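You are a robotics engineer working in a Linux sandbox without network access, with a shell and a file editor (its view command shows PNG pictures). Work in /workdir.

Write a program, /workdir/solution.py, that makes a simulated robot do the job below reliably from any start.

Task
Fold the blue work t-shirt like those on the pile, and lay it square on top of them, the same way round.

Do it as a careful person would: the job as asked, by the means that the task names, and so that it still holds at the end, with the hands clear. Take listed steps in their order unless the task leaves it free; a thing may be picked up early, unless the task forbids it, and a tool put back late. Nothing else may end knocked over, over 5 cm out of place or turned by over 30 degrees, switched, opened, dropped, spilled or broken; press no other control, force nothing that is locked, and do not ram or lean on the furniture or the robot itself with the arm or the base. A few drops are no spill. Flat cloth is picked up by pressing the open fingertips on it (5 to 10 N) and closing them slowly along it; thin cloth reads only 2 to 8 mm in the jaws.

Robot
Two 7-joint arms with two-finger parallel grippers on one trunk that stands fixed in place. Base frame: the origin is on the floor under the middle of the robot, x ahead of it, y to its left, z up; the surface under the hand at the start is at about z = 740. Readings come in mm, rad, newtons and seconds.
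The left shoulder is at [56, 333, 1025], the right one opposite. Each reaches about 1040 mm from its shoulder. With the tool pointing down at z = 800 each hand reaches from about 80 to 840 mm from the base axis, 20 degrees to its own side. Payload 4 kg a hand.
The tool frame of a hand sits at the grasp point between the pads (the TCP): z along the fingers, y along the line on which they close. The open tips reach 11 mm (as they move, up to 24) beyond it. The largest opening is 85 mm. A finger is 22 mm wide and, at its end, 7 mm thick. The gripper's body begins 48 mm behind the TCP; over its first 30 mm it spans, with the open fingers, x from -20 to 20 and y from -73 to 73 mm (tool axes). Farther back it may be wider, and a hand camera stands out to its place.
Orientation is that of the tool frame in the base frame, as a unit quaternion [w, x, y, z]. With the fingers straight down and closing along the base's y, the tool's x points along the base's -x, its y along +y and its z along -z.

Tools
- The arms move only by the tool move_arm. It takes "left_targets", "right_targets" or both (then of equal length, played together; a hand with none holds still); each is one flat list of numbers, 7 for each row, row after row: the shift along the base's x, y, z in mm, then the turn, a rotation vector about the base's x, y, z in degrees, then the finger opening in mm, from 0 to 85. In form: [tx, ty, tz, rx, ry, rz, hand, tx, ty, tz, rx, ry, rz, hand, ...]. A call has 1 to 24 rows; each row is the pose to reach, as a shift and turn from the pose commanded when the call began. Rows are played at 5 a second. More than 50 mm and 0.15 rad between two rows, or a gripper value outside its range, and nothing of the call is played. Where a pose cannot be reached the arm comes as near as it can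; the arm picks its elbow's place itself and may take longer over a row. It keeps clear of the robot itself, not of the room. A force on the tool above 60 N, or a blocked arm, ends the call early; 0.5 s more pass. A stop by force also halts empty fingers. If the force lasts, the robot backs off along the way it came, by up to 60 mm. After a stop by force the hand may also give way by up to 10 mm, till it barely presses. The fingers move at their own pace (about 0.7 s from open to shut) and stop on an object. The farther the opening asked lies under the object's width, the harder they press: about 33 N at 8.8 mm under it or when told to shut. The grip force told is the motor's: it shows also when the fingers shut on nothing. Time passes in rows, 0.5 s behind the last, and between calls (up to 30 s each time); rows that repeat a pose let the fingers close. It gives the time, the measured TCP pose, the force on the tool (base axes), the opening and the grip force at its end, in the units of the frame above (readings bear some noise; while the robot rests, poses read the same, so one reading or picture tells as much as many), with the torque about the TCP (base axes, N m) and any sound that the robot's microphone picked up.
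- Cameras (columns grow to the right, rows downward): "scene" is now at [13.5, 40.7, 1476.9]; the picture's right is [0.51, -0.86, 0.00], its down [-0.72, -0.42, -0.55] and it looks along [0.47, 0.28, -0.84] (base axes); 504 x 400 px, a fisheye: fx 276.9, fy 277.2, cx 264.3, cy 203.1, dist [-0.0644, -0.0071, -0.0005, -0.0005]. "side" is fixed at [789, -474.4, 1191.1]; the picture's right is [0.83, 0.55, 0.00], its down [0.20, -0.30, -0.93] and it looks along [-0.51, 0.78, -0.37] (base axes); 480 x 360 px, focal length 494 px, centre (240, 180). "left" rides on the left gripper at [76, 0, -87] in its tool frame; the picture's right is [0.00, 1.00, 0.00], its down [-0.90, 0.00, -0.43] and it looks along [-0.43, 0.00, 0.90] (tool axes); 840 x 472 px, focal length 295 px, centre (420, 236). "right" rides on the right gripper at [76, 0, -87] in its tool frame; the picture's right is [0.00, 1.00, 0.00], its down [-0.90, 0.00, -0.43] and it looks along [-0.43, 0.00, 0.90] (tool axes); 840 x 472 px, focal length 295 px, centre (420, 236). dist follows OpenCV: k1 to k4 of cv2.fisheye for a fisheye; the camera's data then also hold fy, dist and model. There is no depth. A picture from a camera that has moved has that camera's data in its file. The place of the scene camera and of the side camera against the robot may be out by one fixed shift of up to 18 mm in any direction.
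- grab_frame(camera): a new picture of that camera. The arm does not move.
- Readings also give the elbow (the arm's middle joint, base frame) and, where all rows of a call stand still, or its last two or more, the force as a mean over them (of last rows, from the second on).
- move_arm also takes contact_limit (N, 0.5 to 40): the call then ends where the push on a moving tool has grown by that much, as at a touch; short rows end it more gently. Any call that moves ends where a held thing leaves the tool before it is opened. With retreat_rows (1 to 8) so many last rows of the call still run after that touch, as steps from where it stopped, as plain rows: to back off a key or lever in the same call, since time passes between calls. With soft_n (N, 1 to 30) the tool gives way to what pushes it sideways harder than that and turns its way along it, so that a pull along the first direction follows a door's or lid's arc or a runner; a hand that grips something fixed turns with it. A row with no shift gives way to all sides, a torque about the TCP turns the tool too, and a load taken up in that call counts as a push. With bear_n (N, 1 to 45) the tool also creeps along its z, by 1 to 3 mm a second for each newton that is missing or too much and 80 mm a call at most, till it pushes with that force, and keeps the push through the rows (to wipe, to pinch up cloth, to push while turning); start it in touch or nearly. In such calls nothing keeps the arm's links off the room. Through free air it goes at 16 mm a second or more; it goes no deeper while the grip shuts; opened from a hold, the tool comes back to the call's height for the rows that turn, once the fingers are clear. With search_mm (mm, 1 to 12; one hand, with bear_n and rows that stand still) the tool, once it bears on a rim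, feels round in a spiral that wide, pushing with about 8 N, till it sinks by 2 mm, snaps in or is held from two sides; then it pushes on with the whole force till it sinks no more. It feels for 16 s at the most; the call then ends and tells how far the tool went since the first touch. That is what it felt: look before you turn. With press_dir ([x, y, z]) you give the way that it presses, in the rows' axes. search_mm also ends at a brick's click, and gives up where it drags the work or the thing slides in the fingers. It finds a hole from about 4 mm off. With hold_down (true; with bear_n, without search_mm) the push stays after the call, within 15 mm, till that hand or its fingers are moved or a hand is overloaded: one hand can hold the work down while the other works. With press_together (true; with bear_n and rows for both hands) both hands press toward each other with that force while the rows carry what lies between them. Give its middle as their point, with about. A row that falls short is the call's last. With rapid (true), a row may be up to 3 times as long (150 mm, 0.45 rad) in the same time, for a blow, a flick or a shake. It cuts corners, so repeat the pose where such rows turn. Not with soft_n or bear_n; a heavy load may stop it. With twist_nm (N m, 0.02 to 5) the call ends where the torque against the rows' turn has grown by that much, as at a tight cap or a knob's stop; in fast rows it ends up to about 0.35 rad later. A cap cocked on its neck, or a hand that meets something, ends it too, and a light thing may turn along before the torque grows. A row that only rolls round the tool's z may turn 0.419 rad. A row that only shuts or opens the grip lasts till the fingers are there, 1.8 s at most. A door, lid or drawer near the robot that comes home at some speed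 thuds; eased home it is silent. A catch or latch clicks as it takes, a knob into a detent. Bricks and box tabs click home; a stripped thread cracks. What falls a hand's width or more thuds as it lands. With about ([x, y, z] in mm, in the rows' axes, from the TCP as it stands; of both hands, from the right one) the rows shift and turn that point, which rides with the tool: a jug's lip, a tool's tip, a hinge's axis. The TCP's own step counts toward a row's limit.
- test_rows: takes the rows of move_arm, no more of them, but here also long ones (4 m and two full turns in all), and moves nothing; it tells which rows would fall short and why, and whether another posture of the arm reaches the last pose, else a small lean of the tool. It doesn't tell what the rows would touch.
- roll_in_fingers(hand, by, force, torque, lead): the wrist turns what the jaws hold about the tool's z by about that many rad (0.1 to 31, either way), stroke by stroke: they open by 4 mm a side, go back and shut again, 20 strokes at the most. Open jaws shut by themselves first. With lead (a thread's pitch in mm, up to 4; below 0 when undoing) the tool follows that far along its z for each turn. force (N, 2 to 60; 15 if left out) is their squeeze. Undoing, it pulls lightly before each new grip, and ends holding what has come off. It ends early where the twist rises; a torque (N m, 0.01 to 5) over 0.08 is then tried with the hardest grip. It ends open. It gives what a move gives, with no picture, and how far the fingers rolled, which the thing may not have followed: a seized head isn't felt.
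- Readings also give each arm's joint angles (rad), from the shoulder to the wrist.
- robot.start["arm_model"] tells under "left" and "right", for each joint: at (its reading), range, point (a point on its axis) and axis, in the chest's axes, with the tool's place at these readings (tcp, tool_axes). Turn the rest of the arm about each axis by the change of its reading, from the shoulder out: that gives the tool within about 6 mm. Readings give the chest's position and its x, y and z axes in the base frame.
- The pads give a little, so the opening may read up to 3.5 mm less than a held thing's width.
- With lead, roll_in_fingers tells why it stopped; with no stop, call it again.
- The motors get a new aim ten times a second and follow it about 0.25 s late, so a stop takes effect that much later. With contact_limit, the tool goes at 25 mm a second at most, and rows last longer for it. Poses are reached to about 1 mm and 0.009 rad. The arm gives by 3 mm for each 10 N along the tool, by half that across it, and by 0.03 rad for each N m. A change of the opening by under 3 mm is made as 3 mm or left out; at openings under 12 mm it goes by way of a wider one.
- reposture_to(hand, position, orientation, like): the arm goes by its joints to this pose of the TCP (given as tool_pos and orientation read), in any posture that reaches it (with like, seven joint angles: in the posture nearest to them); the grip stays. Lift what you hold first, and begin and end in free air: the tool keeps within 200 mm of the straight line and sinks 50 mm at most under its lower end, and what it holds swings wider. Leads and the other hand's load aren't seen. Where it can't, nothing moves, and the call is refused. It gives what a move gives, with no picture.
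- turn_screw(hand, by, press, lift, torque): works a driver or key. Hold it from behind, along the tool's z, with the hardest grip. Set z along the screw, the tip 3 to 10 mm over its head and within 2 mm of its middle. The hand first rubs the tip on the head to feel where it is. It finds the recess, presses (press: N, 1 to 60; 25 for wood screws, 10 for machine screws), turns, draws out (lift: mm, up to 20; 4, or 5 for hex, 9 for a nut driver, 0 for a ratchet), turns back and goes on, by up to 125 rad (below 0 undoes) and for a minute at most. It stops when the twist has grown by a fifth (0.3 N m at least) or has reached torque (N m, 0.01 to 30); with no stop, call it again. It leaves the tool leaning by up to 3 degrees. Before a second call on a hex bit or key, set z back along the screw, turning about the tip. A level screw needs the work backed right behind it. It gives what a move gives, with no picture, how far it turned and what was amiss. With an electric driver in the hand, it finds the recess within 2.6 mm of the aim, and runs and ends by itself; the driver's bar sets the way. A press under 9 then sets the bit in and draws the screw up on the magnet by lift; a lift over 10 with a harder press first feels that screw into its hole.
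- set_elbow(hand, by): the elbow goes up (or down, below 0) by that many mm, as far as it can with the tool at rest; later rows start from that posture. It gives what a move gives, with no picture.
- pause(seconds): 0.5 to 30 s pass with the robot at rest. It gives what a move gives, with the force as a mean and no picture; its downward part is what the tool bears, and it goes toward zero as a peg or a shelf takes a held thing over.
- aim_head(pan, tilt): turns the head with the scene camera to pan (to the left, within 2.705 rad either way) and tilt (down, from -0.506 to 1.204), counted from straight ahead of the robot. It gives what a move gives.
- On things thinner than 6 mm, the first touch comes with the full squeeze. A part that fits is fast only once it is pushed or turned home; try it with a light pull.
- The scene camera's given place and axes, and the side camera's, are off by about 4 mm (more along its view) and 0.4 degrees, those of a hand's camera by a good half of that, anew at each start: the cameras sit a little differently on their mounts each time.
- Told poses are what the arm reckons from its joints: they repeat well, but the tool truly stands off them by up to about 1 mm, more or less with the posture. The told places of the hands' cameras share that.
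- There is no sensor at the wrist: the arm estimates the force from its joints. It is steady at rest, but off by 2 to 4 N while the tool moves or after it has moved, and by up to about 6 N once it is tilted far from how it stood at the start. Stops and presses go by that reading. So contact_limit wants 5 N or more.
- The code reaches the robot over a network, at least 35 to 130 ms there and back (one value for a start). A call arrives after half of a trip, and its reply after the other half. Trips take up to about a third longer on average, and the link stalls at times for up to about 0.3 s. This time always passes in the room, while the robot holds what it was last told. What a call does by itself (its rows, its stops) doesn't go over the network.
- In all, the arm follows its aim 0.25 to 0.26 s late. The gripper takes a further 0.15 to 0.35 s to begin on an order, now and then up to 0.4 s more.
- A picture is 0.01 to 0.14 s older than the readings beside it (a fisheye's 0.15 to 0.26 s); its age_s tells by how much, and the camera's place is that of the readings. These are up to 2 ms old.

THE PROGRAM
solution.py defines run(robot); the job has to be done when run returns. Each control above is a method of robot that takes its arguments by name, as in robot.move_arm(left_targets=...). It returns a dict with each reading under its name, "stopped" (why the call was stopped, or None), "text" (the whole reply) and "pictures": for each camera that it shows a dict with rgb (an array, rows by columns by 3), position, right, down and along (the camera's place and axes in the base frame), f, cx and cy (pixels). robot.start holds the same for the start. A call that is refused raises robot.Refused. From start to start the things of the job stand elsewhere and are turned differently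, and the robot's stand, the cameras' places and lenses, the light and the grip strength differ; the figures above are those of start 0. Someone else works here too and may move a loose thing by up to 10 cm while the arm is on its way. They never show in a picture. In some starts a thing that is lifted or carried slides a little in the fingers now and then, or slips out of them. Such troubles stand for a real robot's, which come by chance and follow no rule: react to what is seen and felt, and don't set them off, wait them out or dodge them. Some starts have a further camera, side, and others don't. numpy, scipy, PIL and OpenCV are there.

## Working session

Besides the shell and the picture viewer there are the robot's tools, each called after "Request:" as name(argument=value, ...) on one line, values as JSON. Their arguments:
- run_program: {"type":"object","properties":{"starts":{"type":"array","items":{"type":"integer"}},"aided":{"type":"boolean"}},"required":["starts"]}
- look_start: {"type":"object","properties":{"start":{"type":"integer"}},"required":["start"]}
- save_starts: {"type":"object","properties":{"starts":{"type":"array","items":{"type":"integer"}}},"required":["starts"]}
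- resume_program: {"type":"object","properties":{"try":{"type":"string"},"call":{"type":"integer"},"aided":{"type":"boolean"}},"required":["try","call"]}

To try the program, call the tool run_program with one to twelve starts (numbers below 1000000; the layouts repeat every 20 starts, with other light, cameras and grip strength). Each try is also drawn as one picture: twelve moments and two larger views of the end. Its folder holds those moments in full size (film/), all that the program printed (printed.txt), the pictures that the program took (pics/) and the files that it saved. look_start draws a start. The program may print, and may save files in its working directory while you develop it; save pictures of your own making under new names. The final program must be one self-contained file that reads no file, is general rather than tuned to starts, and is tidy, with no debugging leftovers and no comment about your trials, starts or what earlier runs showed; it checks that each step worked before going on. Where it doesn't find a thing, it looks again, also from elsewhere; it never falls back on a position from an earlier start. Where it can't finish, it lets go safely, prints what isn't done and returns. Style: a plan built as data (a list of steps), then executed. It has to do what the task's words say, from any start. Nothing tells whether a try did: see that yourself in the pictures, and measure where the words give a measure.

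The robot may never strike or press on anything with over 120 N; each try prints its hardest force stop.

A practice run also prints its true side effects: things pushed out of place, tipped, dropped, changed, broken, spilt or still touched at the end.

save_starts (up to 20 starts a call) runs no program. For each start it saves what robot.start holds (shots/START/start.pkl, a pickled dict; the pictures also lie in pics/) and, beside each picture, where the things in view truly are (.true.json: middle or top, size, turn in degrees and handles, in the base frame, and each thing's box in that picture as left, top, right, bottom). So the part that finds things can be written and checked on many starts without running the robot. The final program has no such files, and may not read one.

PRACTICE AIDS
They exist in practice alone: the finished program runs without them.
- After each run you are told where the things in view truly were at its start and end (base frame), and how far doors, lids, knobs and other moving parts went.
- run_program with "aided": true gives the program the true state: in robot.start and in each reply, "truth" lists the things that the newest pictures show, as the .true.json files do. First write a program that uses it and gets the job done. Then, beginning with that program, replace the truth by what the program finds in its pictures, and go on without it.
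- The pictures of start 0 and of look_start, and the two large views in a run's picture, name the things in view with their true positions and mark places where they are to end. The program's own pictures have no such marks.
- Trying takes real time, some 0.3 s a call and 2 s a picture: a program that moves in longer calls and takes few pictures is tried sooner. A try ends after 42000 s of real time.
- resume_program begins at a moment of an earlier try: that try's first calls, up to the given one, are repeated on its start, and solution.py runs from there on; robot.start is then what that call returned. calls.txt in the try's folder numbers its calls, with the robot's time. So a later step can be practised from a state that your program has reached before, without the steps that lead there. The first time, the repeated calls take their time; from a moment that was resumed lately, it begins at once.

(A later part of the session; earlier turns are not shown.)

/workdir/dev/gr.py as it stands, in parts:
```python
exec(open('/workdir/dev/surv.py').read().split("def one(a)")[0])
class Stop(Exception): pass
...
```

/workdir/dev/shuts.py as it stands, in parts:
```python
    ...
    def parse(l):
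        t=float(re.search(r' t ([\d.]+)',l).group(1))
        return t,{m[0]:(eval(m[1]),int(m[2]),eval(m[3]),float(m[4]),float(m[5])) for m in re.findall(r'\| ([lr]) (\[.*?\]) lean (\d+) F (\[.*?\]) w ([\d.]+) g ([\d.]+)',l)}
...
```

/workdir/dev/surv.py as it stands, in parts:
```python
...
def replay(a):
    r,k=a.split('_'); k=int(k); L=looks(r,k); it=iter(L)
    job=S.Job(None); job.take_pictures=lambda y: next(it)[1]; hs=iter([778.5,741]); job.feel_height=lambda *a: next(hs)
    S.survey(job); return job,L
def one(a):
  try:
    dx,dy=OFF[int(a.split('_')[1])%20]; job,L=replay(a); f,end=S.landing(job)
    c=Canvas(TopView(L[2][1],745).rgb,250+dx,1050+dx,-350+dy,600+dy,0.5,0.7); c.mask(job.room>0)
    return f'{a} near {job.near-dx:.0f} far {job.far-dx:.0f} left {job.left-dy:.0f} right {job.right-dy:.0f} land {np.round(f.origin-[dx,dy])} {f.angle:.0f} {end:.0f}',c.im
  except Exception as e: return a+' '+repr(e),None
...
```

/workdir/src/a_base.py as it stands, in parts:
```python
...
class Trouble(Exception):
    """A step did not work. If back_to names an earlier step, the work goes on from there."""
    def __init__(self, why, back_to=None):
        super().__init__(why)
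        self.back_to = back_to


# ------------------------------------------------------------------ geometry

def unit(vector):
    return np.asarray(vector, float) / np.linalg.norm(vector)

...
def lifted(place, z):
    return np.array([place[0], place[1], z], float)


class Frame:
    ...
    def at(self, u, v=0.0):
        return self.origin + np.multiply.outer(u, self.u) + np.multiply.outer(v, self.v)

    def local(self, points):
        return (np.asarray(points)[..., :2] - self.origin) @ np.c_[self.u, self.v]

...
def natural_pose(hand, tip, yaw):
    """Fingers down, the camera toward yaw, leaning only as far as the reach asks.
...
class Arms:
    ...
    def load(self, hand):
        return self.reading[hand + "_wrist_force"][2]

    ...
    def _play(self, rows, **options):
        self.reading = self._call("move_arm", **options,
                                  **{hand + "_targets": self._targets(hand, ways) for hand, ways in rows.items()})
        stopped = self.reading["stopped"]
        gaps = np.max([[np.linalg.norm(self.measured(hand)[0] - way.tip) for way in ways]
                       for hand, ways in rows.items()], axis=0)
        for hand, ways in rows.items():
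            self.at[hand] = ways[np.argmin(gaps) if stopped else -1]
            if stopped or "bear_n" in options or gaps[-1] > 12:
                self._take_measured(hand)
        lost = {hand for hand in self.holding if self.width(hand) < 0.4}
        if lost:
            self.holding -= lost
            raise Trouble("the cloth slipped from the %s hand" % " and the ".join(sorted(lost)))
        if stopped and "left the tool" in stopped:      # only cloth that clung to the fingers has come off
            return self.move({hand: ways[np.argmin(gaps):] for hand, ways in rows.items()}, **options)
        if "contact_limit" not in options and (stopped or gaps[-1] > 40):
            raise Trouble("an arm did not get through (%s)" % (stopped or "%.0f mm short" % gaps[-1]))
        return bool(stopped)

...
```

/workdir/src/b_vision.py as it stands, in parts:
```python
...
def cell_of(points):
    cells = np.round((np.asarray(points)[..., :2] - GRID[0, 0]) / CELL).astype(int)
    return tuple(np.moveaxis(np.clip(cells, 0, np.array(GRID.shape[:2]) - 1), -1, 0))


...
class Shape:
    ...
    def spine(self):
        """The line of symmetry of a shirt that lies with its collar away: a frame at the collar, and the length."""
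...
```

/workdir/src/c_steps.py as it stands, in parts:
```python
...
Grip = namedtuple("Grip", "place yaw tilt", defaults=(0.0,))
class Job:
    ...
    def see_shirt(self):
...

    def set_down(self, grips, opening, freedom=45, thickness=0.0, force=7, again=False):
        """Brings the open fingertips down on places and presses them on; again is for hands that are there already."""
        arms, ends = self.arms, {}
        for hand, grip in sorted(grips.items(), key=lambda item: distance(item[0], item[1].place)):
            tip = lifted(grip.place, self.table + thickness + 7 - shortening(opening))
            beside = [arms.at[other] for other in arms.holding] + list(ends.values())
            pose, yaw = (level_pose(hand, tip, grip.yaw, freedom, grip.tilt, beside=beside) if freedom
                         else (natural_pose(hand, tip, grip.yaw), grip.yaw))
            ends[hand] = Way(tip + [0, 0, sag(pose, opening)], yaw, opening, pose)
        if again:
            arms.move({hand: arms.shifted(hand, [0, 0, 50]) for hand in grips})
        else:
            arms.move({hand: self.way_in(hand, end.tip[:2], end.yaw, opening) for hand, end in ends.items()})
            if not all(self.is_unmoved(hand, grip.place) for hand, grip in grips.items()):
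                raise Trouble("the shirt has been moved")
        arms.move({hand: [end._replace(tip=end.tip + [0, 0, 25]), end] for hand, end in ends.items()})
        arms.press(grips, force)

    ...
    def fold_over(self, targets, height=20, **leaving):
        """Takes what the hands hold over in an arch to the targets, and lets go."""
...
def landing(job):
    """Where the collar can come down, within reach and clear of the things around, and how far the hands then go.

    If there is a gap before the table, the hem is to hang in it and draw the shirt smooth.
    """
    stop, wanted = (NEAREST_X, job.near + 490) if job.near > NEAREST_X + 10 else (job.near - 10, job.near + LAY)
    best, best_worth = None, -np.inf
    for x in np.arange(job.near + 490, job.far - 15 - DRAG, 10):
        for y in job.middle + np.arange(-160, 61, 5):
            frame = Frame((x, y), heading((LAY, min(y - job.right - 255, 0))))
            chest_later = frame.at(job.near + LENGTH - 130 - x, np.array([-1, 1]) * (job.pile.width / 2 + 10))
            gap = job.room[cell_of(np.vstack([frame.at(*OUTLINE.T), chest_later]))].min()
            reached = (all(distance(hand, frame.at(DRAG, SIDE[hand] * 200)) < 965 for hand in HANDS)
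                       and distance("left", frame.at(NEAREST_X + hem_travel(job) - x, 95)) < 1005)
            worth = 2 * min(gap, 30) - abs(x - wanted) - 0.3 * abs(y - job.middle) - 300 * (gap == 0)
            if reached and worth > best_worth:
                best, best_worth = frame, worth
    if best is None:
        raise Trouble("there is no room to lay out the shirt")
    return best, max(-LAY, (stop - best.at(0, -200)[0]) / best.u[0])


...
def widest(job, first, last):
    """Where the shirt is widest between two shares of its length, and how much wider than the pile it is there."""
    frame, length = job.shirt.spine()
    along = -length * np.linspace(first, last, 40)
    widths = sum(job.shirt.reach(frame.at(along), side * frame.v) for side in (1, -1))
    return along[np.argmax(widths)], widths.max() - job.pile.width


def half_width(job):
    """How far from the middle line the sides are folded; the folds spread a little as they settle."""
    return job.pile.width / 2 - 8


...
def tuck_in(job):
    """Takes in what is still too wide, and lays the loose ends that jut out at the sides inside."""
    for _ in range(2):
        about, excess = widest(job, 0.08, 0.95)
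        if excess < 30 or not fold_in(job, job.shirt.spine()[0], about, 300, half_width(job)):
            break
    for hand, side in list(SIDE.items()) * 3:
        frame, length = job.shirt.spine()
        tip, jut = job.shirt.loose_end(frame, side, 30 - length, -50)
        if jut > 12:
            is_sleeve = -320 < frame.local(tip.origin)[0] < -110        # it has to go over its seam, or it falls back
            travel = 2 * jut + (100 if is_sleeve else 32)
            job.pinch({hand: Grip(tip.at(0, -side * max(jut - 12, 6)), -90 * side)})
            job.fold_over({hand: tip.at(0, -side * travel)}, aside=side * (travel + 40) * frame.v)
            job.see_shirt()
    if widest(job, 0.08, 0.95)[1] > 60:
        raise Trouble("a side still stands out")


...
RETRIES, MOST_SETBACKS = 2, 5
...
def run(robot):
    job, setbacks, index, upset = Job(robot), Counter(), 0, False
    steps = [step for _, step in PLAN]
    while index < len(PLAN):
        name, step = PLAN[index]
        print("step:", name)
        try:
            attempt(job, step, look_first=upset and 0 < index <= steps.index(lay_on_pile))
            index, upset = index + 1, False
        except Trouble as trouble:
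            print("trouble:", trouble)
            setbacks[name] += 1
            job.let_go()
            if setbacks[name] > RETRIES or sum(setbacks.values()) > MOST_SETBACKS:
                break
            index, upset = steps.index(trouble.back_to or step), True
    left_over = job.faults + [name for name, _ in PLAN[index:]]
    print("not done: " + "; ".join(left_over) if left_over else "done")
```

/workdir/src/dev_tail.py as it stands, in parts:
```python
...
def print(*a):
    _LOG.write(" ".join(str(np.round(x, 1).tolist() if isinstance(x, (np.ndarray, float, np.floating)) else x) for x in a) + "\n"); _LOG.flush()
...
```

View /workdir/v/m.png

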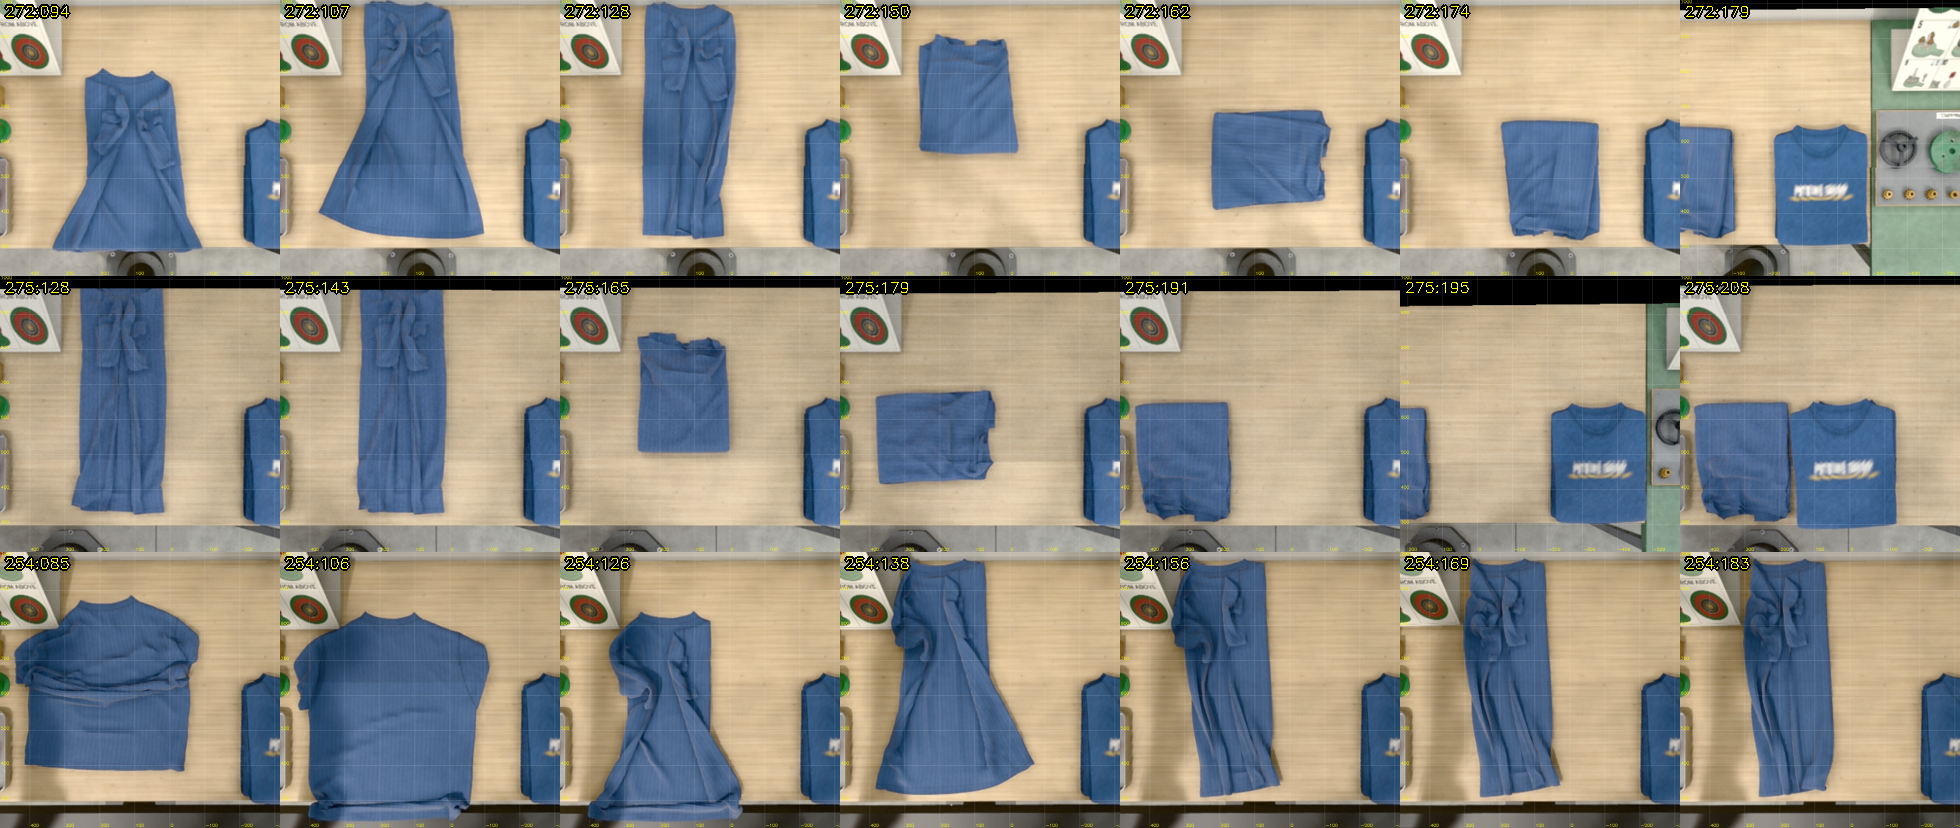

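```bash
cd /workdir; python3 - <<'E'
def sub(path, old, new):
    s=open(path).read()
    assert s.count(old)==1,(path,old,s.count(old))
    open(path,'w').write(s.replace(old,new))
A,B,C='src/a_base.py','src/b_vision.py','src/c_steps.py'
sub(A,'''        self.back_to = back_to

''','''        self.back_to = back_to


class Knock(Trouble):
    """An arm ran into something; such a step is not tried again."""

''')
sub(A,'''        if "contact_limit" not in options and (stopped or gaps[-1] > 40):
            raise Trouble("an arm did not get through (%s)" % (stopped or "%.0f mm short" % gaps[-1]))
''','''        if "contact_limit" not in options:
            if stopped:
                raise Knock("an arm was stopped (%s)" % stopped)
            if gaps[-1] > 40:
                raise Trouble("an arm fell %.0f mm short" % gaps[-1])
''')
sub(C,'''    def set_down(self, grips''','''    def has_room(self, hand, place):
        """Whether a hand that reaches for a place on the table keeps clear of the tall things at the back."""
        tip = lifted(place, self.table)
        body = tip - natural_pose(hand, tip, 0).apply([[0, 0, 0], [0, 0, 100], [0, 0, 200]])
        return np.all((self.room[cell_of(body)] > 50) | (body[:, 0] < self.open_x))

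    def set_down(self, grips''')
sub(C,'(job.pile.width / 2 + 10))\n            gap','(job.pile.width / 2 + 20))\n            gap')
sub(C,'''        if jut > 12:
            is_sleeve = -320 < frame.local(tip.origin)[0] < -110        # it has to go over its seam, or it falls back
            travel = 2 * jut + (100 if is_sleeve else 32)
            job.pinch({hand: Grip(tip.at(0, -side * max(jut - 12, 6)), -90 * side)})
            job.fold_over({hand: tip.at(0, -side * travel)}, aside=side * (travel + 40) * frame.v)
''','''        place = tip.at(0, -side * max(jut - 12, 6))
        if jut > 12 and job.has_room(hand, place):
            is_sleeve = -320 < frame.local(place)[0] < -110     # it has to go over its seam, or it falls back
            job.pinch({hand: Grip(place, -90 * side)})
            job.fold_over({hand: tip.at(0, -side * (2 * jut + (100 if is_sleeve else 32)))})
''')
sub(C,'return job.pile.width / 2 - 8','return job.pile.width / 2 - 6')
sub(C,'''            if setbacks[name] > RETRIES or''','''            if isinstance(trouble, Knock) or setbacks[name] > RETRIES or''')
E
cat src/a_base.py src/b_vision.py src/c_steps.py > solution.py
cat > dev/gr2.py <<'E'
exec(open('/workdir/dev/surv.py').read().split("def one(a)")[0])
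class Stop(Exception): pass
for a,n in (('056_254',141),('056_254',154),('057_276',124),('057_254',156),('057_254',169)):
    dx,dy=OFF[int(a.split('_')[1])%20]; job,L=replay(a); P=next(x[1] for x in L if int(x[0])==n)
    job.take_pictures=lambda y:P; job.see_shirt(); f,l=job.shirt.spine()
    def pinch(g): print(a,n,sys._getframe(1).f_code.co_name,{h:(np.round(x.place-[dx,dy]),x.yaw,round(job.room[cell_of(x.place)]),bool(job.has_room(h,x.place)) if hasattr(job,'has_room') else None) for h,x in g.items()}); raise Stop
    job.pinch=pinch
    try: S.tuck_in(job); print(a,n,'no grip', S.widest(job,0.08,0.95))
    except Stop: pass
E
SOL=old/solution_057.py python3 dev/gr2.py; echo; python3 dev/gr2.py; python3 - <<'E'
import json,glob,numpy as np
for f in sorted(glob.glob('/workdir/runs/057_start276/pics/1[2-4]*_left.json'))+sorted(glob.glob('/workdir/runs/057_start254/pics/1[5-7]*_left.json')):
    c=json.load(open(f)); al,dn=np.array(c['along']),np.array(c['down']); x=-0.903*dn-0.43*al; z=0.903*al-0.43*dn
    print(f[14:],np.round(np.array(c['position'])-76*x+109*z+[100,100,0]),'yaw',round(np.degrees(np.arctan2(x[1],x[0]))))
E
```

```text
056_254 141 tuck_in {'left': (array([818., 188.]), -90, 88, None)}
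056_254 154 tuck_in {'left': (array([761., 164.]), -90, 83, None)}
057_276 124 tuck_in {'left': (array([867., 325.]), -90, 0, None)}
057_254 156 tuck_in {'left': (array([796., 331.]), -90, 0, None)}
057_254 169 tuck_in {'right': (array([361.,  41.]), 90, 64, None)}

056_254 141 tuck_in {'left': (array([818., 188.]), -90, 114, True)}
056_254 154 tuck_in {'left': (array([761., 164.]), -90, 152, True)}
057_276 124 no grip (np.float64(-111.18461538461538), np.float64(1.4154571214536418))
057_254 156 tuck_in {'right': (array([363.,  41.]), 90, 66, True)}
057_254 169 tuck_in {'right': (array([361.,  41.]), 90, 64, True)}
057_start276/pics/129_left.json [867. 324. 874.] yaw -84
057_start276/pics/139_left.json [877. 327. 878.] yaw -81
057_start276/pics/148_left.json [890. 320. 885.] yaw -73
057_start254/pics/160_left.json [805. 333. 860.] yaw -90
```

```bash
cd /workdir; timeout 500 python3 dev/dry.py 16 19 15 0 6 2>&1 | grep -i "^done\|not done\|trouble\|Error\|layout\|landing\|stand"; cp solution.py old/solution_058.py; for f in a_base b_vision c_steps; do cp src/$f.py old/${f}_058.py; done; awk 'length>130' solution.py | wc -l; python3 - <<'E'
import ast,re
s=open('/workdir/solution.py').read(); t=ast.parse(s)
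names=[n.name for n in ast.walk(t) if isinstance(n,(ast.FunctionDef,ast.ClassDef))]+[x.id for n in t.body if isinstance(n,ast.Assign) for x in ast.walk(n.targets[0]) if isinstance(x,ast.Name)]
print('unused:',[n for n in names if len(re.findall(r'\b'+n+r'\b',s))<2])
E
grep -n -i "truth\|open(\|aided\|trial\|layout" solution.py
```

```text
layout 16
    landing   [961.   7.] -4 657
    stand fold_sleeves left
done
done
layout 19
    landing   [930.  16.] -3 630
    stand fold_sleeves left
done
done
layout 15
    landing   [819. 156.] 0 519
    stand fold_in_half left
done
done
layout 0
    landing   [820. 119.] 0 520
done
done
layout 6
    landing   [820. 123.] 0 520
    stand fold_in_half left
    stand shorten left
done
done
0
unused: ['run']
```

Request:
run_program(starts=[276,296,294,285,283,291,299,286,293,292,289,295])

```text
start 276: the program ran to its end; ended at 351 s after 164 calls; force stops 0; side effects: none; picture: runs/058_start276/film.png
truly, at the start (base frame, mm): blue work t-shirt middle [532.0, 35.0, 777.0], its own corners (two of the hem, then the upper outer ends) [[439.0, -18.0, 742.0], [521.0, 67.0, 742.0], [426.0, 135.0, 741.0], [491.0, -28.0, 741.0]], the middle of its top edge [624.0, 151.0, 742.0], 14% lying open; brush pot middle [536.0, 395.0, 765.0], turned -90.0 degrees; pot brush middle [634.0, 405.0, 802.0], turned -90.0 degrees; brush block middle [634.0, 405.0, 753.0], turned -90.0 degrees
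truly, at the end (base frame, mm): blue work t-shirt middle [363.0, -452.0, 793.0], its own corners (two of the hem, then the upper outer ends) [[501.0, -388.0, 782.0], [519.0, -547.0, 784.0], [442.0, -533.0, 793.0], [438.0, -407.0, 791.0]], the middle of its top edge [547.0, -447.0, 781.0], 29% lying open; red towel middle [382.0, 497.0, 767.0], its own corners [[353.0, 518.0, 745.0], [309.0, 395.0, 745.0], [459.0, 453.0, 768.0], [477.0, 615.0, 741.0]], 25% lying open; pot funnel middle [520.0, 573.0, 762.0], turned -90.0 degrees; steel tray middle [347.0, 487.0, 752.0], turned -90.0 degrees; pot strainer middle [520.0, 491.0, 760.0], turned -90.0 degrees; pot brush middle [634.0, 405.0, 802.0], turned -90.0 degrees; dust lid middle [608.0, 487.0, 750.0], turned -90.0 degrees; brush pot middle [536.0, 395.0, 765.0], turned -90.0 degrees
step: find the pile, the shirt and the free table
step: open the shirt by its sleeves
step: lay it out face down
step: fold in the sleeves
step: bring the hem on to the table
step: fold in the lower sides
step: draw the side seams straight
step: tuck in what sticks out
step: fold it in half
step: bring it to length
step: turn it round on the table
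step: bring the pile within reach
step: lay the shirt on the pile
step: bring the collar to the middle
step: check how it lies
step: put the pile back in its place
done

start 296: the program ran to its end; ended at 342 s after 176 calls; force stops 0; side effects: none; picture: runs/058_start296/film.png
truly, at the start (base frame, mm): blue work t-shirt middle [532.0, 35.0, 777.0], its own corners (two of the hem, then the upper outer ends) [[439.0, -18.0, 742.0], [521.0, 67.0, 742.0], [426.0, 135.0, 741.0], [491.0, -28.0, 741.0]], the middle of its top edge [624.0, 151.0, 742.0], 14% lying open; folded blue t-shirt middle [381.0, -452.0, 769.0], turned -89.0 degrees; folded blue t-shirt middle [398.0, -447.0, 749.0], turned -91.0 degrees; brush pot middle [536.0, 395.0, 765.0], turned -90.0 degrees; pot brush middle [634.0, 405.0, 802.0], turned -90.0 degrees; red towel middle [382.0, 497.0, 767.0], its own corners [[353.0, 518.0, 745.0], [309.0, 395.0, 745.0], [459.0, 453.0, 768.0], [477.0, 615.0, 741.0]], 25% lying open; steel tray middle [347.0, 487.0, 752.0], turned -90.0 degrees; brush block middle [634.0, 405.0, 753.0], turned -90.0 degrees
truly, at the end (base frame, mm): blue work t-shirt middle [360.0, -451.0, 792.0], its own corners (two of the hem, then the upper outer ends) [[502.0, -398.0, 785.0], [512.0, -542.0, 785.0], [427.0, -549.0, 789.0], [428.0, -406.0, 790.0]], the middle of its top edge [542.0, -434.0, 781.0], 28% lying open; red towel middle [382.0, 497.0, 767.0], its own corners [[353.0, 518.0, 745.0], [309.0, 395.0, 745.0], [459.0, 453.0, 768.0], [477.0, 615.0, 741.0]], 25% lying open; pot funnel middle [520.0, 573.0, 762.0], turned -90.0 degrees; steel tray middle [347.0, 487.0, 752.0], turned -90.0 degrees; pot strainer middle [520.0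, 491.0, 760.0], turned -90.0 degrees; pot brush middle [634.0, 405.0, 802.0], turned -90.0 degrees; dust lid middle [608.0, 487.0, 750.0], turned -90.0 degrees; brush pot middle [536.0, 395.0, 765.0], turned -90.0 degrees
step: find the pile, the shirt and the free table
step: open the shirt by its sleeves
step: lay it out face down
step: fold in the sleeves
step: bring the hem on to the table
step: fold in the lower sides
step: draw the side seams straight
step: tuck in what sticks out
step: fold it in half
step: bring it to length
step: turn it round on the table
step: bring the pile within reach
step: lay the shirt on the pile
step: bring the collar to the middle
step: check how it lies
step: put the pile back in its place
done

start 294: the program ran to its end; ended at 330 s after 167 calls; force stops 0; side effects: none; picture: runs/058_start294/film.png
truly, at the start (base frame, mm): blue work t-shirt middle [448.0, 8.0, 777.0], its own corners (two of the hem, then the upper outer ends) [[342.0, 12.0, 742.0], [456.0, 41.0, 742.0], [411.0, 149.0, 741.0], [381.0, -24.0, 741.0]], the middle of its top edge [588.0, 57.0, 742.0], 15% lying open; folded blue t-shirt middle [381.0, -452.0, 769.0], turned -89.0 degrees; folded blue t-shirt middle [398.0, -447.0, 749.0], turned -91.0 degrees; brush pot middle [536.0, 395.0, 765.0], turned -90.0 degrees; pot brush middle [634.0, 405.0, 802.0], turned -90.0 degrees
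truly, at the end (base frame, mm): blue work t-shirt middle [359.0, -452.0, 793.0], its own corners (two of the hem, then the upper outer ends) [[498.0, -391.0, 788.0], [507.0, -540.0, 784.0], [435.0, -532.0, 801.0], [442.0, -402.0, 797.0]], the middle of its top edge [542.0, -451.0, 781.0], 28% lying open; red towel middle [383.0, 497.0, 767.0], its own corners [[353.0, 518.0, 745.0], [309.0, 395.0, 745.0], [459.0, 453.0, 768.0], [477.0, 614.0, 741.0]], 25% lying open; pot funnel middle [520.0, 573.0, 762.0], turned -90.0 degrees; steel tray middle [347.0, 487.0, 752.0], turned -90.0 degrees; pot strainer middle [520.0, 491.0, 760.0], turned -90.0 degrees; pot brush middle [634.0, 405.0, 802.0], turned -90.0 degrees; dust lid middle [608.0, 487.0, 750.0], turned -90.0 degrees; brush pot middle [536.0, 395.0, 765.0], turned -90.0 degrees
step: find the pile, the shirt and the free table
step: open the shirt by its sleeves
step: lay it out face down
step: fold in the sleeves
step: bring the hem on to the table
step: fold in the lower sides
step: draw the side seams straight
step: tuck in what sticks out
step: fold it in half
step: bring it to length
step: turn it round on the table
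step: bring the pile within reach
step: lay the shirt on the pile
step: bring the collar to the middle
step: check how it lies
step: put the pile back in its place
done

start 285: the program ran to its end; ended at 326 s after 159 calls; force stops 0; side effects: none; picture: runs/058_start285/film.png
truly, at the start (base frame, mm): blue work t-shirt middle [483.0, 56.0, 777.0], its own corners (two of the hem, then the upper outer ends) [[392.0, 1.0, 742.0], [472.0, 88.0, 742.0], [374.0, 154.0, 741.0], [444.0, -7.0, 741.0]], the middle of its top edge [572.0, 175.0, 742.0], 14% lying open; pot brush middle [634.0, 405.0, 802.0], turned -90.0 degrees; brush pot middle [536.0, 395.0, 765.0], turned -90.0 degrees; brush block middle [634.0, 405.0, 753.0], turned -90.0 degrees; folded blue t-shirt middle [381.0, -452.0, 769.0], turned -89.0 degrees; folded blue t-shirt middle [398.0, -447.0, 749.0], turned -91.0 degrees; brush pot leaflet middle [791.0, 422.0, 873.0], turned -90.0 degrees; pot strainer middle [520.0, 491.0, 760.0], turned -90.0 degrees; dust lid middle [608.0, 487.0, 750.0], turned -90.0 degrees; red towel middle [383.0, 497.0, 767.0], its own corners [[353.0, 518.0, 745.0], [309.0, 395.0, 745.0], [459.0, 453.0, 768.0], [477.0, 614.0, 741.0]], 25% lying open
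truly, at the end (base frame, mm): blue work t-shirt middle [363.0, -452.0, 792.0], its own corners (two of the hem, then the upper outer ends) [[507.0, -400.0, 792.0], [508.0, -563.0, 783.0], [447.0, -517.0, 796.0], [443.0, -407.0, 796.0]], the middle of its top edge [544.0, -440.0, 781.0], 29% lying open; red towel middle [383.0, 497.0, 767.0], its own corners [[353.0, 518.0, 745.0], [309.0, 395.0, 745.0], [459.0, 453.0, 768.0], [477.0, 614.0, 741.0]], 25% lying open; pot funnel middle [520.0, 573.0, 762.0], turned -90.0 degrees; steel tray middle [347.0, 487.0, 752.0], turned -90.0 degrees; pot strainer middle [520.0, 491.0, 760.0], turned -90.0 degrees; pot brush middle [634.0, 405.0, 802.0], turned -90.0 degrees; dust lid middle [608.0, 487.0, 750.0], turned -90.0 degrees; brush pot middle [536.0, 395.0, 765.0], turned -90.0 degrees
step: find the pile, the shirt and the free table
step: open the shirt by its sleeves
step: lay it out face down
step: fold in the sleeves
step: bring the hem on to the table
step: fold in the lower sides
step: draw the side seams straight
step: tuck in what sticks out
step: fold it in half
step: bring it to length
step: turn it round on the table
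step: bring the pile within reach
step: lay the shirt on the pile
step: bring the collar to the middle
step: check how it lies
step: put the pile back in its place
not done: a part of the shirt sticks out by 17 mm

start 283: the program ran to its end; ended at 365 s after 176 calls; force stops 0; side effects: none; picture: runs/058_start283/film.png
truly, at the start (base frame, mm): blue work t-shirt middle [559.0, -32.0, 777.0], its own corners (two of the hem, then the upper outer ends) [[462.0, -76.0, 742.0], [552.0, 1.0, 742.0], [463.0, 78.0, 741.0], [512.0, -90.0, 741.0]], the middle of its top edge [662.0, 74.0, 742.0], 14% lying open; folded blue t-shirt middle [481.0, -452.0, 769.0], turned -89.0 degrees; folded blue t-shirt middle [498.0, -447.0, 749.0], turned -91.0 degrees
truly, at the end (base frame, mm): blue work t-shirt middle [463.0, -451.0, 792.0], its own corners (two of the hem, then the upper outer ends) [[619.0, -414.0, 788.0], [619.0, -527.0, 783.0], [538.0, -534.0, 790.0], [523.0, -393.0, 795.0]], the middle of its top edge [637.0, -444.0, 781.0], 27% lying open; red towel middle [482.0, 497.0, 767.0], its own corners [[453.0, 518.0, 745.0], [409.0, 395.0, 745.0], [559.0, 453.0, 768.0], [577.0, 615.0, 741.0]], 25% lying open; steel tray middle [447.0, 487.0, 752.0], turned -90.0 degrees; pot funnel middle [620.0, 573.0, 762.0], turned -90.0 degrees; pot strainer middle [620.0, 491.0, 760.0], turned -90.0 degrees
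step: find the pile, the shirt and the free table
step: open the shirt by its sleeves
step: lay it out face down
step: fold in the sleeves
step: bring the hem on to the table
step: fold in the lower sides
step: draw the side seams straight
step: tuck in what sticks out
step: fold it in half
step: bring it to length
step: turn it round on the table
step: bring the pile within reach
step: lay the shirt on the pile
step: bring the collar to the middle
step: check how it lies
step: put the pile back in its place
done

start 291: the program ran to its end; ended at 782 s after 396 calls; force stops 0; side effects: none; picture: runs/058_start291/film.png
truly, at the start (base frame, mm): blue work t-shirt middle [570.0, 46.0, 777.0], its own corners (two of the hem, then the upper outer ends) [[464.0, 48.0, 742.0], [578.0, 79.0, 742.0], [531.0, 187.0, 741.0], [503.0, 13.0, 741.0]], the middle of its top edge [709.0, 98.0, 742.0], 14% lying open; folded blue t-shirt middle [481.0, -352.0, 769.0], turned -89.0 degrees; folded blue t-shirt middle [498.0, -347.0, 749.0], turned -91.0 degrees; brush pot middle [636.0, 495.0, 765.0], turned -90.0 degrees; red towel middle [483.0, 597.0, 767.0], its own corners [[453.0, 618.0, 745.0], [409.0, 495.0, 745.0], [559.0, 553.0, 768.0], [577.0, 714.0, 741.0]], 25% lying open; steel tray middle [447.0, 587.0, 752.0], turned -90.0 degrees; pot strainer middle [620.0, 591.0, 760.0], turned -90.0 degrees; brush block middle [734.0, 505.0, 753.0], turned -90.0 degrees
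truly, at the end (base frame, mm): blue work t-shirt middle [469.0, -348.0, 793.0], its own corners (two of the hem, then the upper outer ends) [[636.0, -229.0, 777.0], [598.0, -407.0, 793.0], [570.0, -406.0, 797.0], [518.0, -280.0, 789.0]], the middle of its top edge [647.0, -330.0, 781.0], 28% lying open; red towel middle [483.0, 597.0, 767.0], its own corners [[453.0, 618.0, 745.0], [409.0, 495.0, 745.0], [559.0, 553.0, 768.0], [577.0, 714.0, 741.0]], 25% lying open; steel tray middle [447.0, 587.0, 752.0], turned -90.0 degrees; pot funnel middle [620.0, 673.0, 762.0], turned -90.0 degrees; pot strainer middle [620.0, 591.0, 760.0], turned -90.0 degrees
step: find the pile, the shirt and the free table
step: open the shirt by its sleeves
step: lay it out face down
trouble: the shirt does not lie flat
step: lay it out face down
step: fold in the sleeves
step: bring the hem on to the table
step: fold in the lower sides
step: draw the side seams straight
step: tuck in what sticks out
step: fold it in half
step: bring it to length
step: turn it round on the table
step: bring the pile within reach
step: lay the shirt on the pile
step: bring the collar to the middle
step: check how it lies
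step: put the pile back in its place
not done: a part of the shirt sticks out by 18 mm

start 299: the program ran to its end; ended at 391 s after 186 calls; force stops 0; side effects: none; picture: runs/058_start299/film.png
truly, at the start (base frame, mm): blue work t-shirt middle [469.0, -403.0, 777.0], its own corners (two of the hem, then the upper outer ends) [[364.0, -421.0, 742.0], [470.0, -369.0, 742.0], [403.0, -272.0, 741.0], [409.0, -448.0, 741.0]], the middle of its top edge [595.0, -326.0, 742.0], 14% lying open; red towel middle [383.0, 147.0, 767.0], its own corners [[353.0, 168.0, 745.0], [309.0, 45.0, 745.0], [459.0, 103.0, 768.0], [477.0, 264.0, 741.0]], 25% lying open; brush pot middle [536.0, 45.0, 765.0], turned -90.0 degrees; steel tray middle [347.0, 137.0, 752.0], turned -90.0 degrees; pot brush middle [634.0, 55.0, 802.0], turned -90.0 degrees; pot strainer middle [520.0, 141.0, 760.0], turned -90.0 degrees; brush block middle [634.0, 55.0, 753.0], turned -90.0 degrees; pot funnel middle [520.0, 223.0, 762.0], turned -90.0 degrees; dust lid middle [608.0, 137.0, 750.0], turned -90.0 degrees; folded blue t-shirt middle [381.0, -802.0, 769.0], turned -89.0 degrees; folded blue t-shirt middle [398.0, -797.0, 749.0], turned -91.0 degrees
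truly, at the end (base frame, mm): blue work t-shirt middle [354.0, -784.0, 792.0], its own corners (two of the hem, then the upper outer ends) [[499.0, -695.0, 785.0], [498.0, -892.0, 784.0], [435.0, -866.0, 797.0], [429.0, -722.0, 791.0]], the middle of its top edge [535.0, -775.0, 781.0], 29% lying open
step: find the pile, the shirt and the free table
step: open the shirt by its sleeves
step: lay it out face down
step: fold in the sleeves
step: bring the hem on to the table
step: fold in the lower sides
step: draw the side seams straight
step: tuck in what sticks out
step: fold it in half
step: bring it to length
step: turn it round on the table
step: bring the pile within reach
step: lay the shirt on the pile
step: bring the collar to the middle
step: check how it lies
step: put the pile back in its place
not done: an edge of the shirt lies 698 mm off the pile's

start 286: the program ran to its end; ended at 466 s after 219 calls; force stops 0; side effects: none; picture: runs/058_start286/film.png
truly, at the start (base frame, mm): blue work t-shirt middle [579.0, -406.0, 777.0], its own corners (two of the hem, then the upper outer ends) [[477.0, -437.0, 742.0], [576.0, -372.0, 742.0], [498.0, -284.0, 741.0], [525.0, -458.0, 741.0]], the middle of its top edge [695.0, -314.0, 742.0], 14% lying open; red towel middle [432.0, 147.0, 767.0], its own corners [[403.0, 168.0, 745.0], [359.0, 45.0, 745.0], [509.0, 103.0, 768.0], [527.0, 265.0, 741.0]], 25% lying open; steel tray middle [397.0, 137.0, 752.0], turned -90.0 degrees; brush pot middle [586.0, 45.0, 765.0], turned -90.0 degrees; pot strainer middle [570.0, 141.0, 760.0], turned -90.0 degrees; pot brush middle [684.0, 55.0, 802.0], turned -90.0 degrees; folded blue t-shirt middle [431.0, -802.0, 769.0],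 turned -89.0 degrees; pot funnel middle [570.0, 223.0, 762.0], turned -90.0 degrees; folded blue t-shirt middle [448.0, -797.0, 749.0], turned -91.0 degrees; brush block middle [684.0, 55.0, 753.0], turned -90.0 degrees; dust lid middle [658.0, 137.0, 750.0], turned -90.0 degrees
truly, at the end (base frame, mm): blue work t-shirt middle [409.0, -801.0, 793.0], its own corners (two of the hem, then the upper outer ends) [[560.0, -765.0, 793.0], [563.0, -875.0, 784.0], [493.0, -874.0, 792.0], [445.0, -748.0, 798.0]], the middle of its top edge [583.0, -804.0, 781.0], 27% lying open
step: find the pile, the shirt and the free table
step: open the shirt by its sleeves
step: lay it out face down
step: fold in the sleeves
step: bring the hem on to the table
step: fold in the lower sides
step: draw the side seams straight
step: tuck in what sticks out
step: fold it in half
step: bring it to length
step: turn it round on the table
step: bring the pile within reach
step: lay the shirt on the pile
step: bring the collar to the middle
step: check how it lies
step: put the pile back in its place
done

start 293: the program ran to its end; ended at 398 s after 197 calls; force stops 0; side effects: none; picture: runs/058_start293/film.png
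truly, at the start (base frame, mm): blue work t-shirt middle [595.0, 124.0, 777.0], its own corners (two of the hem, then the upper outer ends) [[521.0, 47.0, 742.0], [576.0, 152.0, 742.0], [465.0, 190.0, 741.0], [574.0, 53.0, 741.0]], the middle of its top edge [651.0, 261.0, 742.0], 14% lying open; brush pot middle [636.0, 495.0, 765.0], turned -90.0 degrees; red towel middle [482.0, 597.0, 767.0], its own corners [[453.0, 618.0, 745.0], [409.0, 495.0, 745.0], [559.0, 553.0, 768.0], [577.0, 715.0, 741.0]], 25% lying open; pot brush middle [734.0, 505.0, 802.0], turned -90.0 degrees; steel tray middle [447.0, 587.0, 752.0], turned -90.0 degrees; folded blue t-shirt middle [481.0, -352.0, 769.0], turned -89.0 degrees; pot strainer middle [620.0, 591.0, 760.0], turned -90.0 degrees; folded blue t-shirt middle [498.0, -347.0, 749.0], turned -91.0 degrees; brush block middle [734.0, 505.0, 753.0], turned -90.0 degrees; dust lid middle [708.0, 587.0, 750.0], turned -90.0 degrees; pot funnel middle [620.0, 673.0, 762.0], turned -90.0 degrees
truly, at the end (base frame, mm): blue work t-shirt middle [476.0, -353.0, 792.0], its own corners (two of the hem, then the upper outer ends) [[632.0, -287.0, 781.0], [624.0, -416.0, 790.0], [535.0, -425.0, 793.0], [557.0, -300.0, 787.0]], the middle of its top edge [651.0, -373.0, 781.0], 27% lying open; red towel middle [482.0, 597.0, 767.0], its own corners [[453.0, 618.0, 745.0], [409.0, 495.0, 745.0], [559.0, 553.0, 768.0], [577.0, 715.0, 741.0]], 25% lying open; steel tray middle [447.0, 587.0, 752.0], turned -90.0 degrees; pot funnel middle [620.0, 673.0, 762.0], turned -90.0 degrees; pot strainer middle [620.0, 591.0, 760.0], turned -90.0 degrees
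step: find the pile, the shirt and the free table
step: open the shirt by its sleeves
step: lay it out face down
step: fold in the sleeves
step: bring the hem on to the table
step: fold in the lower sides
step: draw the side seams straight
step: tuck in what sticks out
step: fold it in half
step: bring it to length
step: turn it round on the table
step: bring the pile within reach
step: lay the shirt on the pile
step: bring the collar to the middle
step: check how it lies
step: put the pile back in its place
done

start 292: the program ran to its end; ended at 350 s after 161 calls; force stops 0; side effects: none; picture: runs/058_start292/film.png
truly, at the start (base frame, mm): blue work t-shirt middle [497.0, 15.0, 777.0], its own corners (two of the hem, then the upper outer ends) [[391.0, 18.0, 742.0], [505.0, 48.0, 742.0], [459.0, 156.0, 741.0], [430.0, -17.0, 741.0]], the middle of its top edge [637.0, 66.0, 742.0], 14% lying open; folded blue t-shirt middle [481.0, -452.0, 769.0], turned -89.0 degrees; folded blue t-shirt middle [498.0, -447.0, 749.0], turned -91.0 degrees
truly, at the end (base frame, mm): blue work t-shirt middle [466.0, -457.0, 792.0], its own corners (two of the hem, then the upper outer ends) [[596.0, -431.0, 790.0], [611.0, -518.0, 784.0], [545.0, -541.0, 794.0], [553.0, -393.0, 794.0]], the middle of its top edge [646.0, -466.0, 781.0], 27% lying open; red towel middle [482.0, 497.0, 767.0], its own corners [[453.0, 518.0, 745.0], [409.0, 395.0, 745.0], [559.0, 453.0, 768.0], [577.0, 615.0, 741.0]], 25% lying open; steel tray middle [447.0, 487.0, 752.0], turned -90.0 degrees; pot funnel middle [620.0, 573.0, 762.0], turned -90.0 degrees; pot strainer middle [620.0, 491.0, 760.0], turned -90.0 degrees
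step: find the pile, the shirt and the free table
step: open the shirt by its sleeves
step: lay it out face down
step: fold in the sleeves
step: bring the hem on to the table
step: fold in the lower sides
step: draw the side seams straight
step: tuck in what sticks out
step: fold it in half
step: bring it to length
step: turn it round on the table
step: bring the pile within reach
step: lay the shirt on the pile
step: bring the collar to the middle
step: check how it lies
step: put the pile back in its place
done

start 289: the program ran to its end; ended at 333 s after 164 calls; force stops 0; side effects: none; picture: runs/058_start289/film.png
truly, at the start (base frame, mm): blue work t-shirt middle [423.0, 28.0, 777.0], its own corners (two of the hem, then the upper outer ends) [[323.0, -9.0, 742.0], [418.0, 61.0, 742.0], [335.0, 144.0, 741.0], [373.0, -27.0, 741.0]], the middle of its top edge [534.0, 127.0, 742.0], 14% lying open; pot brush middle [634.0, 405.0, 802.0], turned -90.0 degrees; brush pot middle [536.0, 395.0, 765.0], turned -90.0 degrees; brush block middle [634.0, 405.0, 753.0], turned -90.0 degrees; pot strainer middle [520.0, 491.0, 760.0], turned -90.0 degrees; brush pot leaflet middle [791.0, 422.0, 873.0], turned -90.0 degrees; dust lid middle [608.0, 487.0, 750.0], turned -90.0 degrees; red towel middle [383.0, 497.0, 767.0], its own corners [[353.0, 518.0, 745.0], [309.0, 395.0, 745.0], [459.0, 453.0, 768.0], [477.0, 614.0, 741.0]], 25% lying open; steel tray middle [347.0, 487.0, 752.0], turned -90.0 degrees; folded blue t-shirt middle [381.0, -452.0, 769.0], turned -89.0 degrees; pot funnel middle [520.0, 573.0, 762.0], turned -90.0 degrees
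truly, at the end (base frame, mm): blue work t-shirt middle [356.0, -449.0, 792.0], its own corners (two of the hem, then the upper outer ends) [[491.0, -377.0, 794.0], [496.0, -516.0, 783.0], [435.0, -518.0, 790.0], [421.0, -398.0, 787.0]], the middle of its top edge [544.0, -436.0, 781.0], 29% lying open; red towel middle [383.0, 497.0, 767.0], its own corners [[353.0, 518.0, 745.0], [309.0, 395.0, 745.0], [459.0, 453.0, 768.0], [477.0, 614.0, 741.0]], 25% lying open; pot funnel middle [520.0, 573.0, 762.0], turned -90.0 degrees; steel tray middle [347.0, 487.0, 752.0], turned -90.0 degrees; pot strainer middle [520.0, 491.0, 760.0], turned -90.0 degrees; pot brush middle [634.0, 405.0, 802.0], turned -90.0 degrees; dust lid middle [608.0, 487.0, 750.0], turned -90.0 degrees; brush pot middle [536.0, 395.0, 765.0], turned -90.0 degrees
step: find the pile, the shirt and the free table
step: open the shirt by its sleeves
step: lay it out face down
step: fold in the sleeves
step: bring the hem on to the table
step: fold in the lower sides
step: draw the side seams straight
step: tuck in what sticks out
step: fold it in half
step: bring it to length
step: turn it round on the table
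step: bring the pile within reach
step: lay the shirt on the pile
step: bring the collar to the middle
step: check how it lies
step: put the pile back in its place
done

start 295: the program ran to its end; ended at 509 s after 236 calls; force stops 0; side effects: none; picture: runs/058_start295/film.png
truly, at the start (base frame, mm): blue work t-shirt middle [611.0, -512.0, 777.0], its own corners (two of the hem, then the upper outer ends) [[508.0, -539.0, 742.0], [610.0, -478.0, 742.0], [536.0, -387.0, 741.0], [556.0, -562.0, 741.0]], the middle of its top edge [732.0, -425.0, 742.0], 14% lying open; red towel middle [533.0, 47.0, 767.0], its own corners [[503.0, 68.0, 745.0], [459.0, -55.0, 745.0], [609.0, 3.0, 768.0], [627.0, 164.0, 741.0]], 25% lying open; steel tray middle [497.0, 37.0, 752.0], turned -90.0 degrees; pot strainer middle [670.0, 41.0, 760.0], turned -90.0 degrees; brush pot middle [686.0, -55.0, 765.0], turned -90.0 degrees; pot funnel middle [670.0, 123.0, 762.0], turned -90.0 degrees
truly, at the end (base frame, mm): blue work t-shirt middle [545.0, -241.0, 754.0], its own corners (two of the hem, then the upper outer ends) [[370.0, -244.0, 751.0], [398.0, -292.0, 745.0], [538.0, -286.0, 752.0], [499.0, -216.0, 757.0]], the middle of its top edge [396.0, -225.0, 742.0], 23% lying open; planet gear middle [502.0, -1106.0, 762.0], turned -90.0 degrees; planet gear middle [502.0, -1173.0, 762.0], turned -79.0 degrees; folded blue t-shirt middle [532.0, -896.0, 769.0], turned -89.0 degrees; ring gear middle [637.0, -1136.0, 775.0], turned -90.0 degrees; folded blue t-shirt middle [548.0, -896.0, 749.0], turned -91.0 degrees; planet gear middle [502.0, -1240.0, 762.0], turned -68.0 degrees; carrier plate middle [627.0, -1317.0, 762.0], turned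 -90.0 degrees; gear kit board middle [612.0, -1332.0, 753.0], turned -90.0 degrees
step: find the pile, the shirt and the free table
step: open the shirt by its sleeves
step: lay it out face down
step: fold in the sleeves
step: bring the hem on to the table
step: fold in the lower sides
step: draw the side seams straight
step: tuck in what sticks out
step: fold it in half
step: bring it to length
step: turn it round on the table
step: bring the pile within reach
trouble: the fingers did not get down beside the pile
step: bring the pile within reach
trouble: the fingers did not get down beside the pile
step: bring the pile within reach
trouble: the fingers did not get down beside the pile
not done: bring the pile within reach; lay the shirt on the pile; bring the collar to the middle; check how it lies; put the pile back in its place
```

```bash
cd /workdir; ls runs | tail -14; cat runs/058_start295/printed.txt | tail -30; wc -l src/*.py
```

```text
057_start276
057_start278
058_start276
058_start283
058_start285
058_start286
058_start289
058_start291
058_start292
058_start293
058_start294
058_start295
058_start296
058_start299
step: find the pile, the shirt and the free table
step: open the shirt by its sleeves
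step: lay it out face down
step: fold in the sleeves
step: bring the hem on to the table
step: fold in the lower sides
step: draw the side seams straight
step: tuck in what sticks out
step: fold it in half
step: bring it to length
step: turn it round on the table
step: bring the pile within reach
trouble: the fingers did not get down beside the pile
step: bring the pile within reach
trouble: the fingers did not get down beside the pile
step: bring the pile within reach
trouble: the fingers did not get down beside the pile
not done: bring the pile within reach; lay the shirt on the pile; bring the collar to the middle; check how it lies; put the pile back in its place
  341 src/a_base.py
  145 src/b_vision.py
  696 src/c_steps.py
   47 src/dev_tail.py
   13 src/t_survey.py
    6 src/variants.py
 1248 total
```

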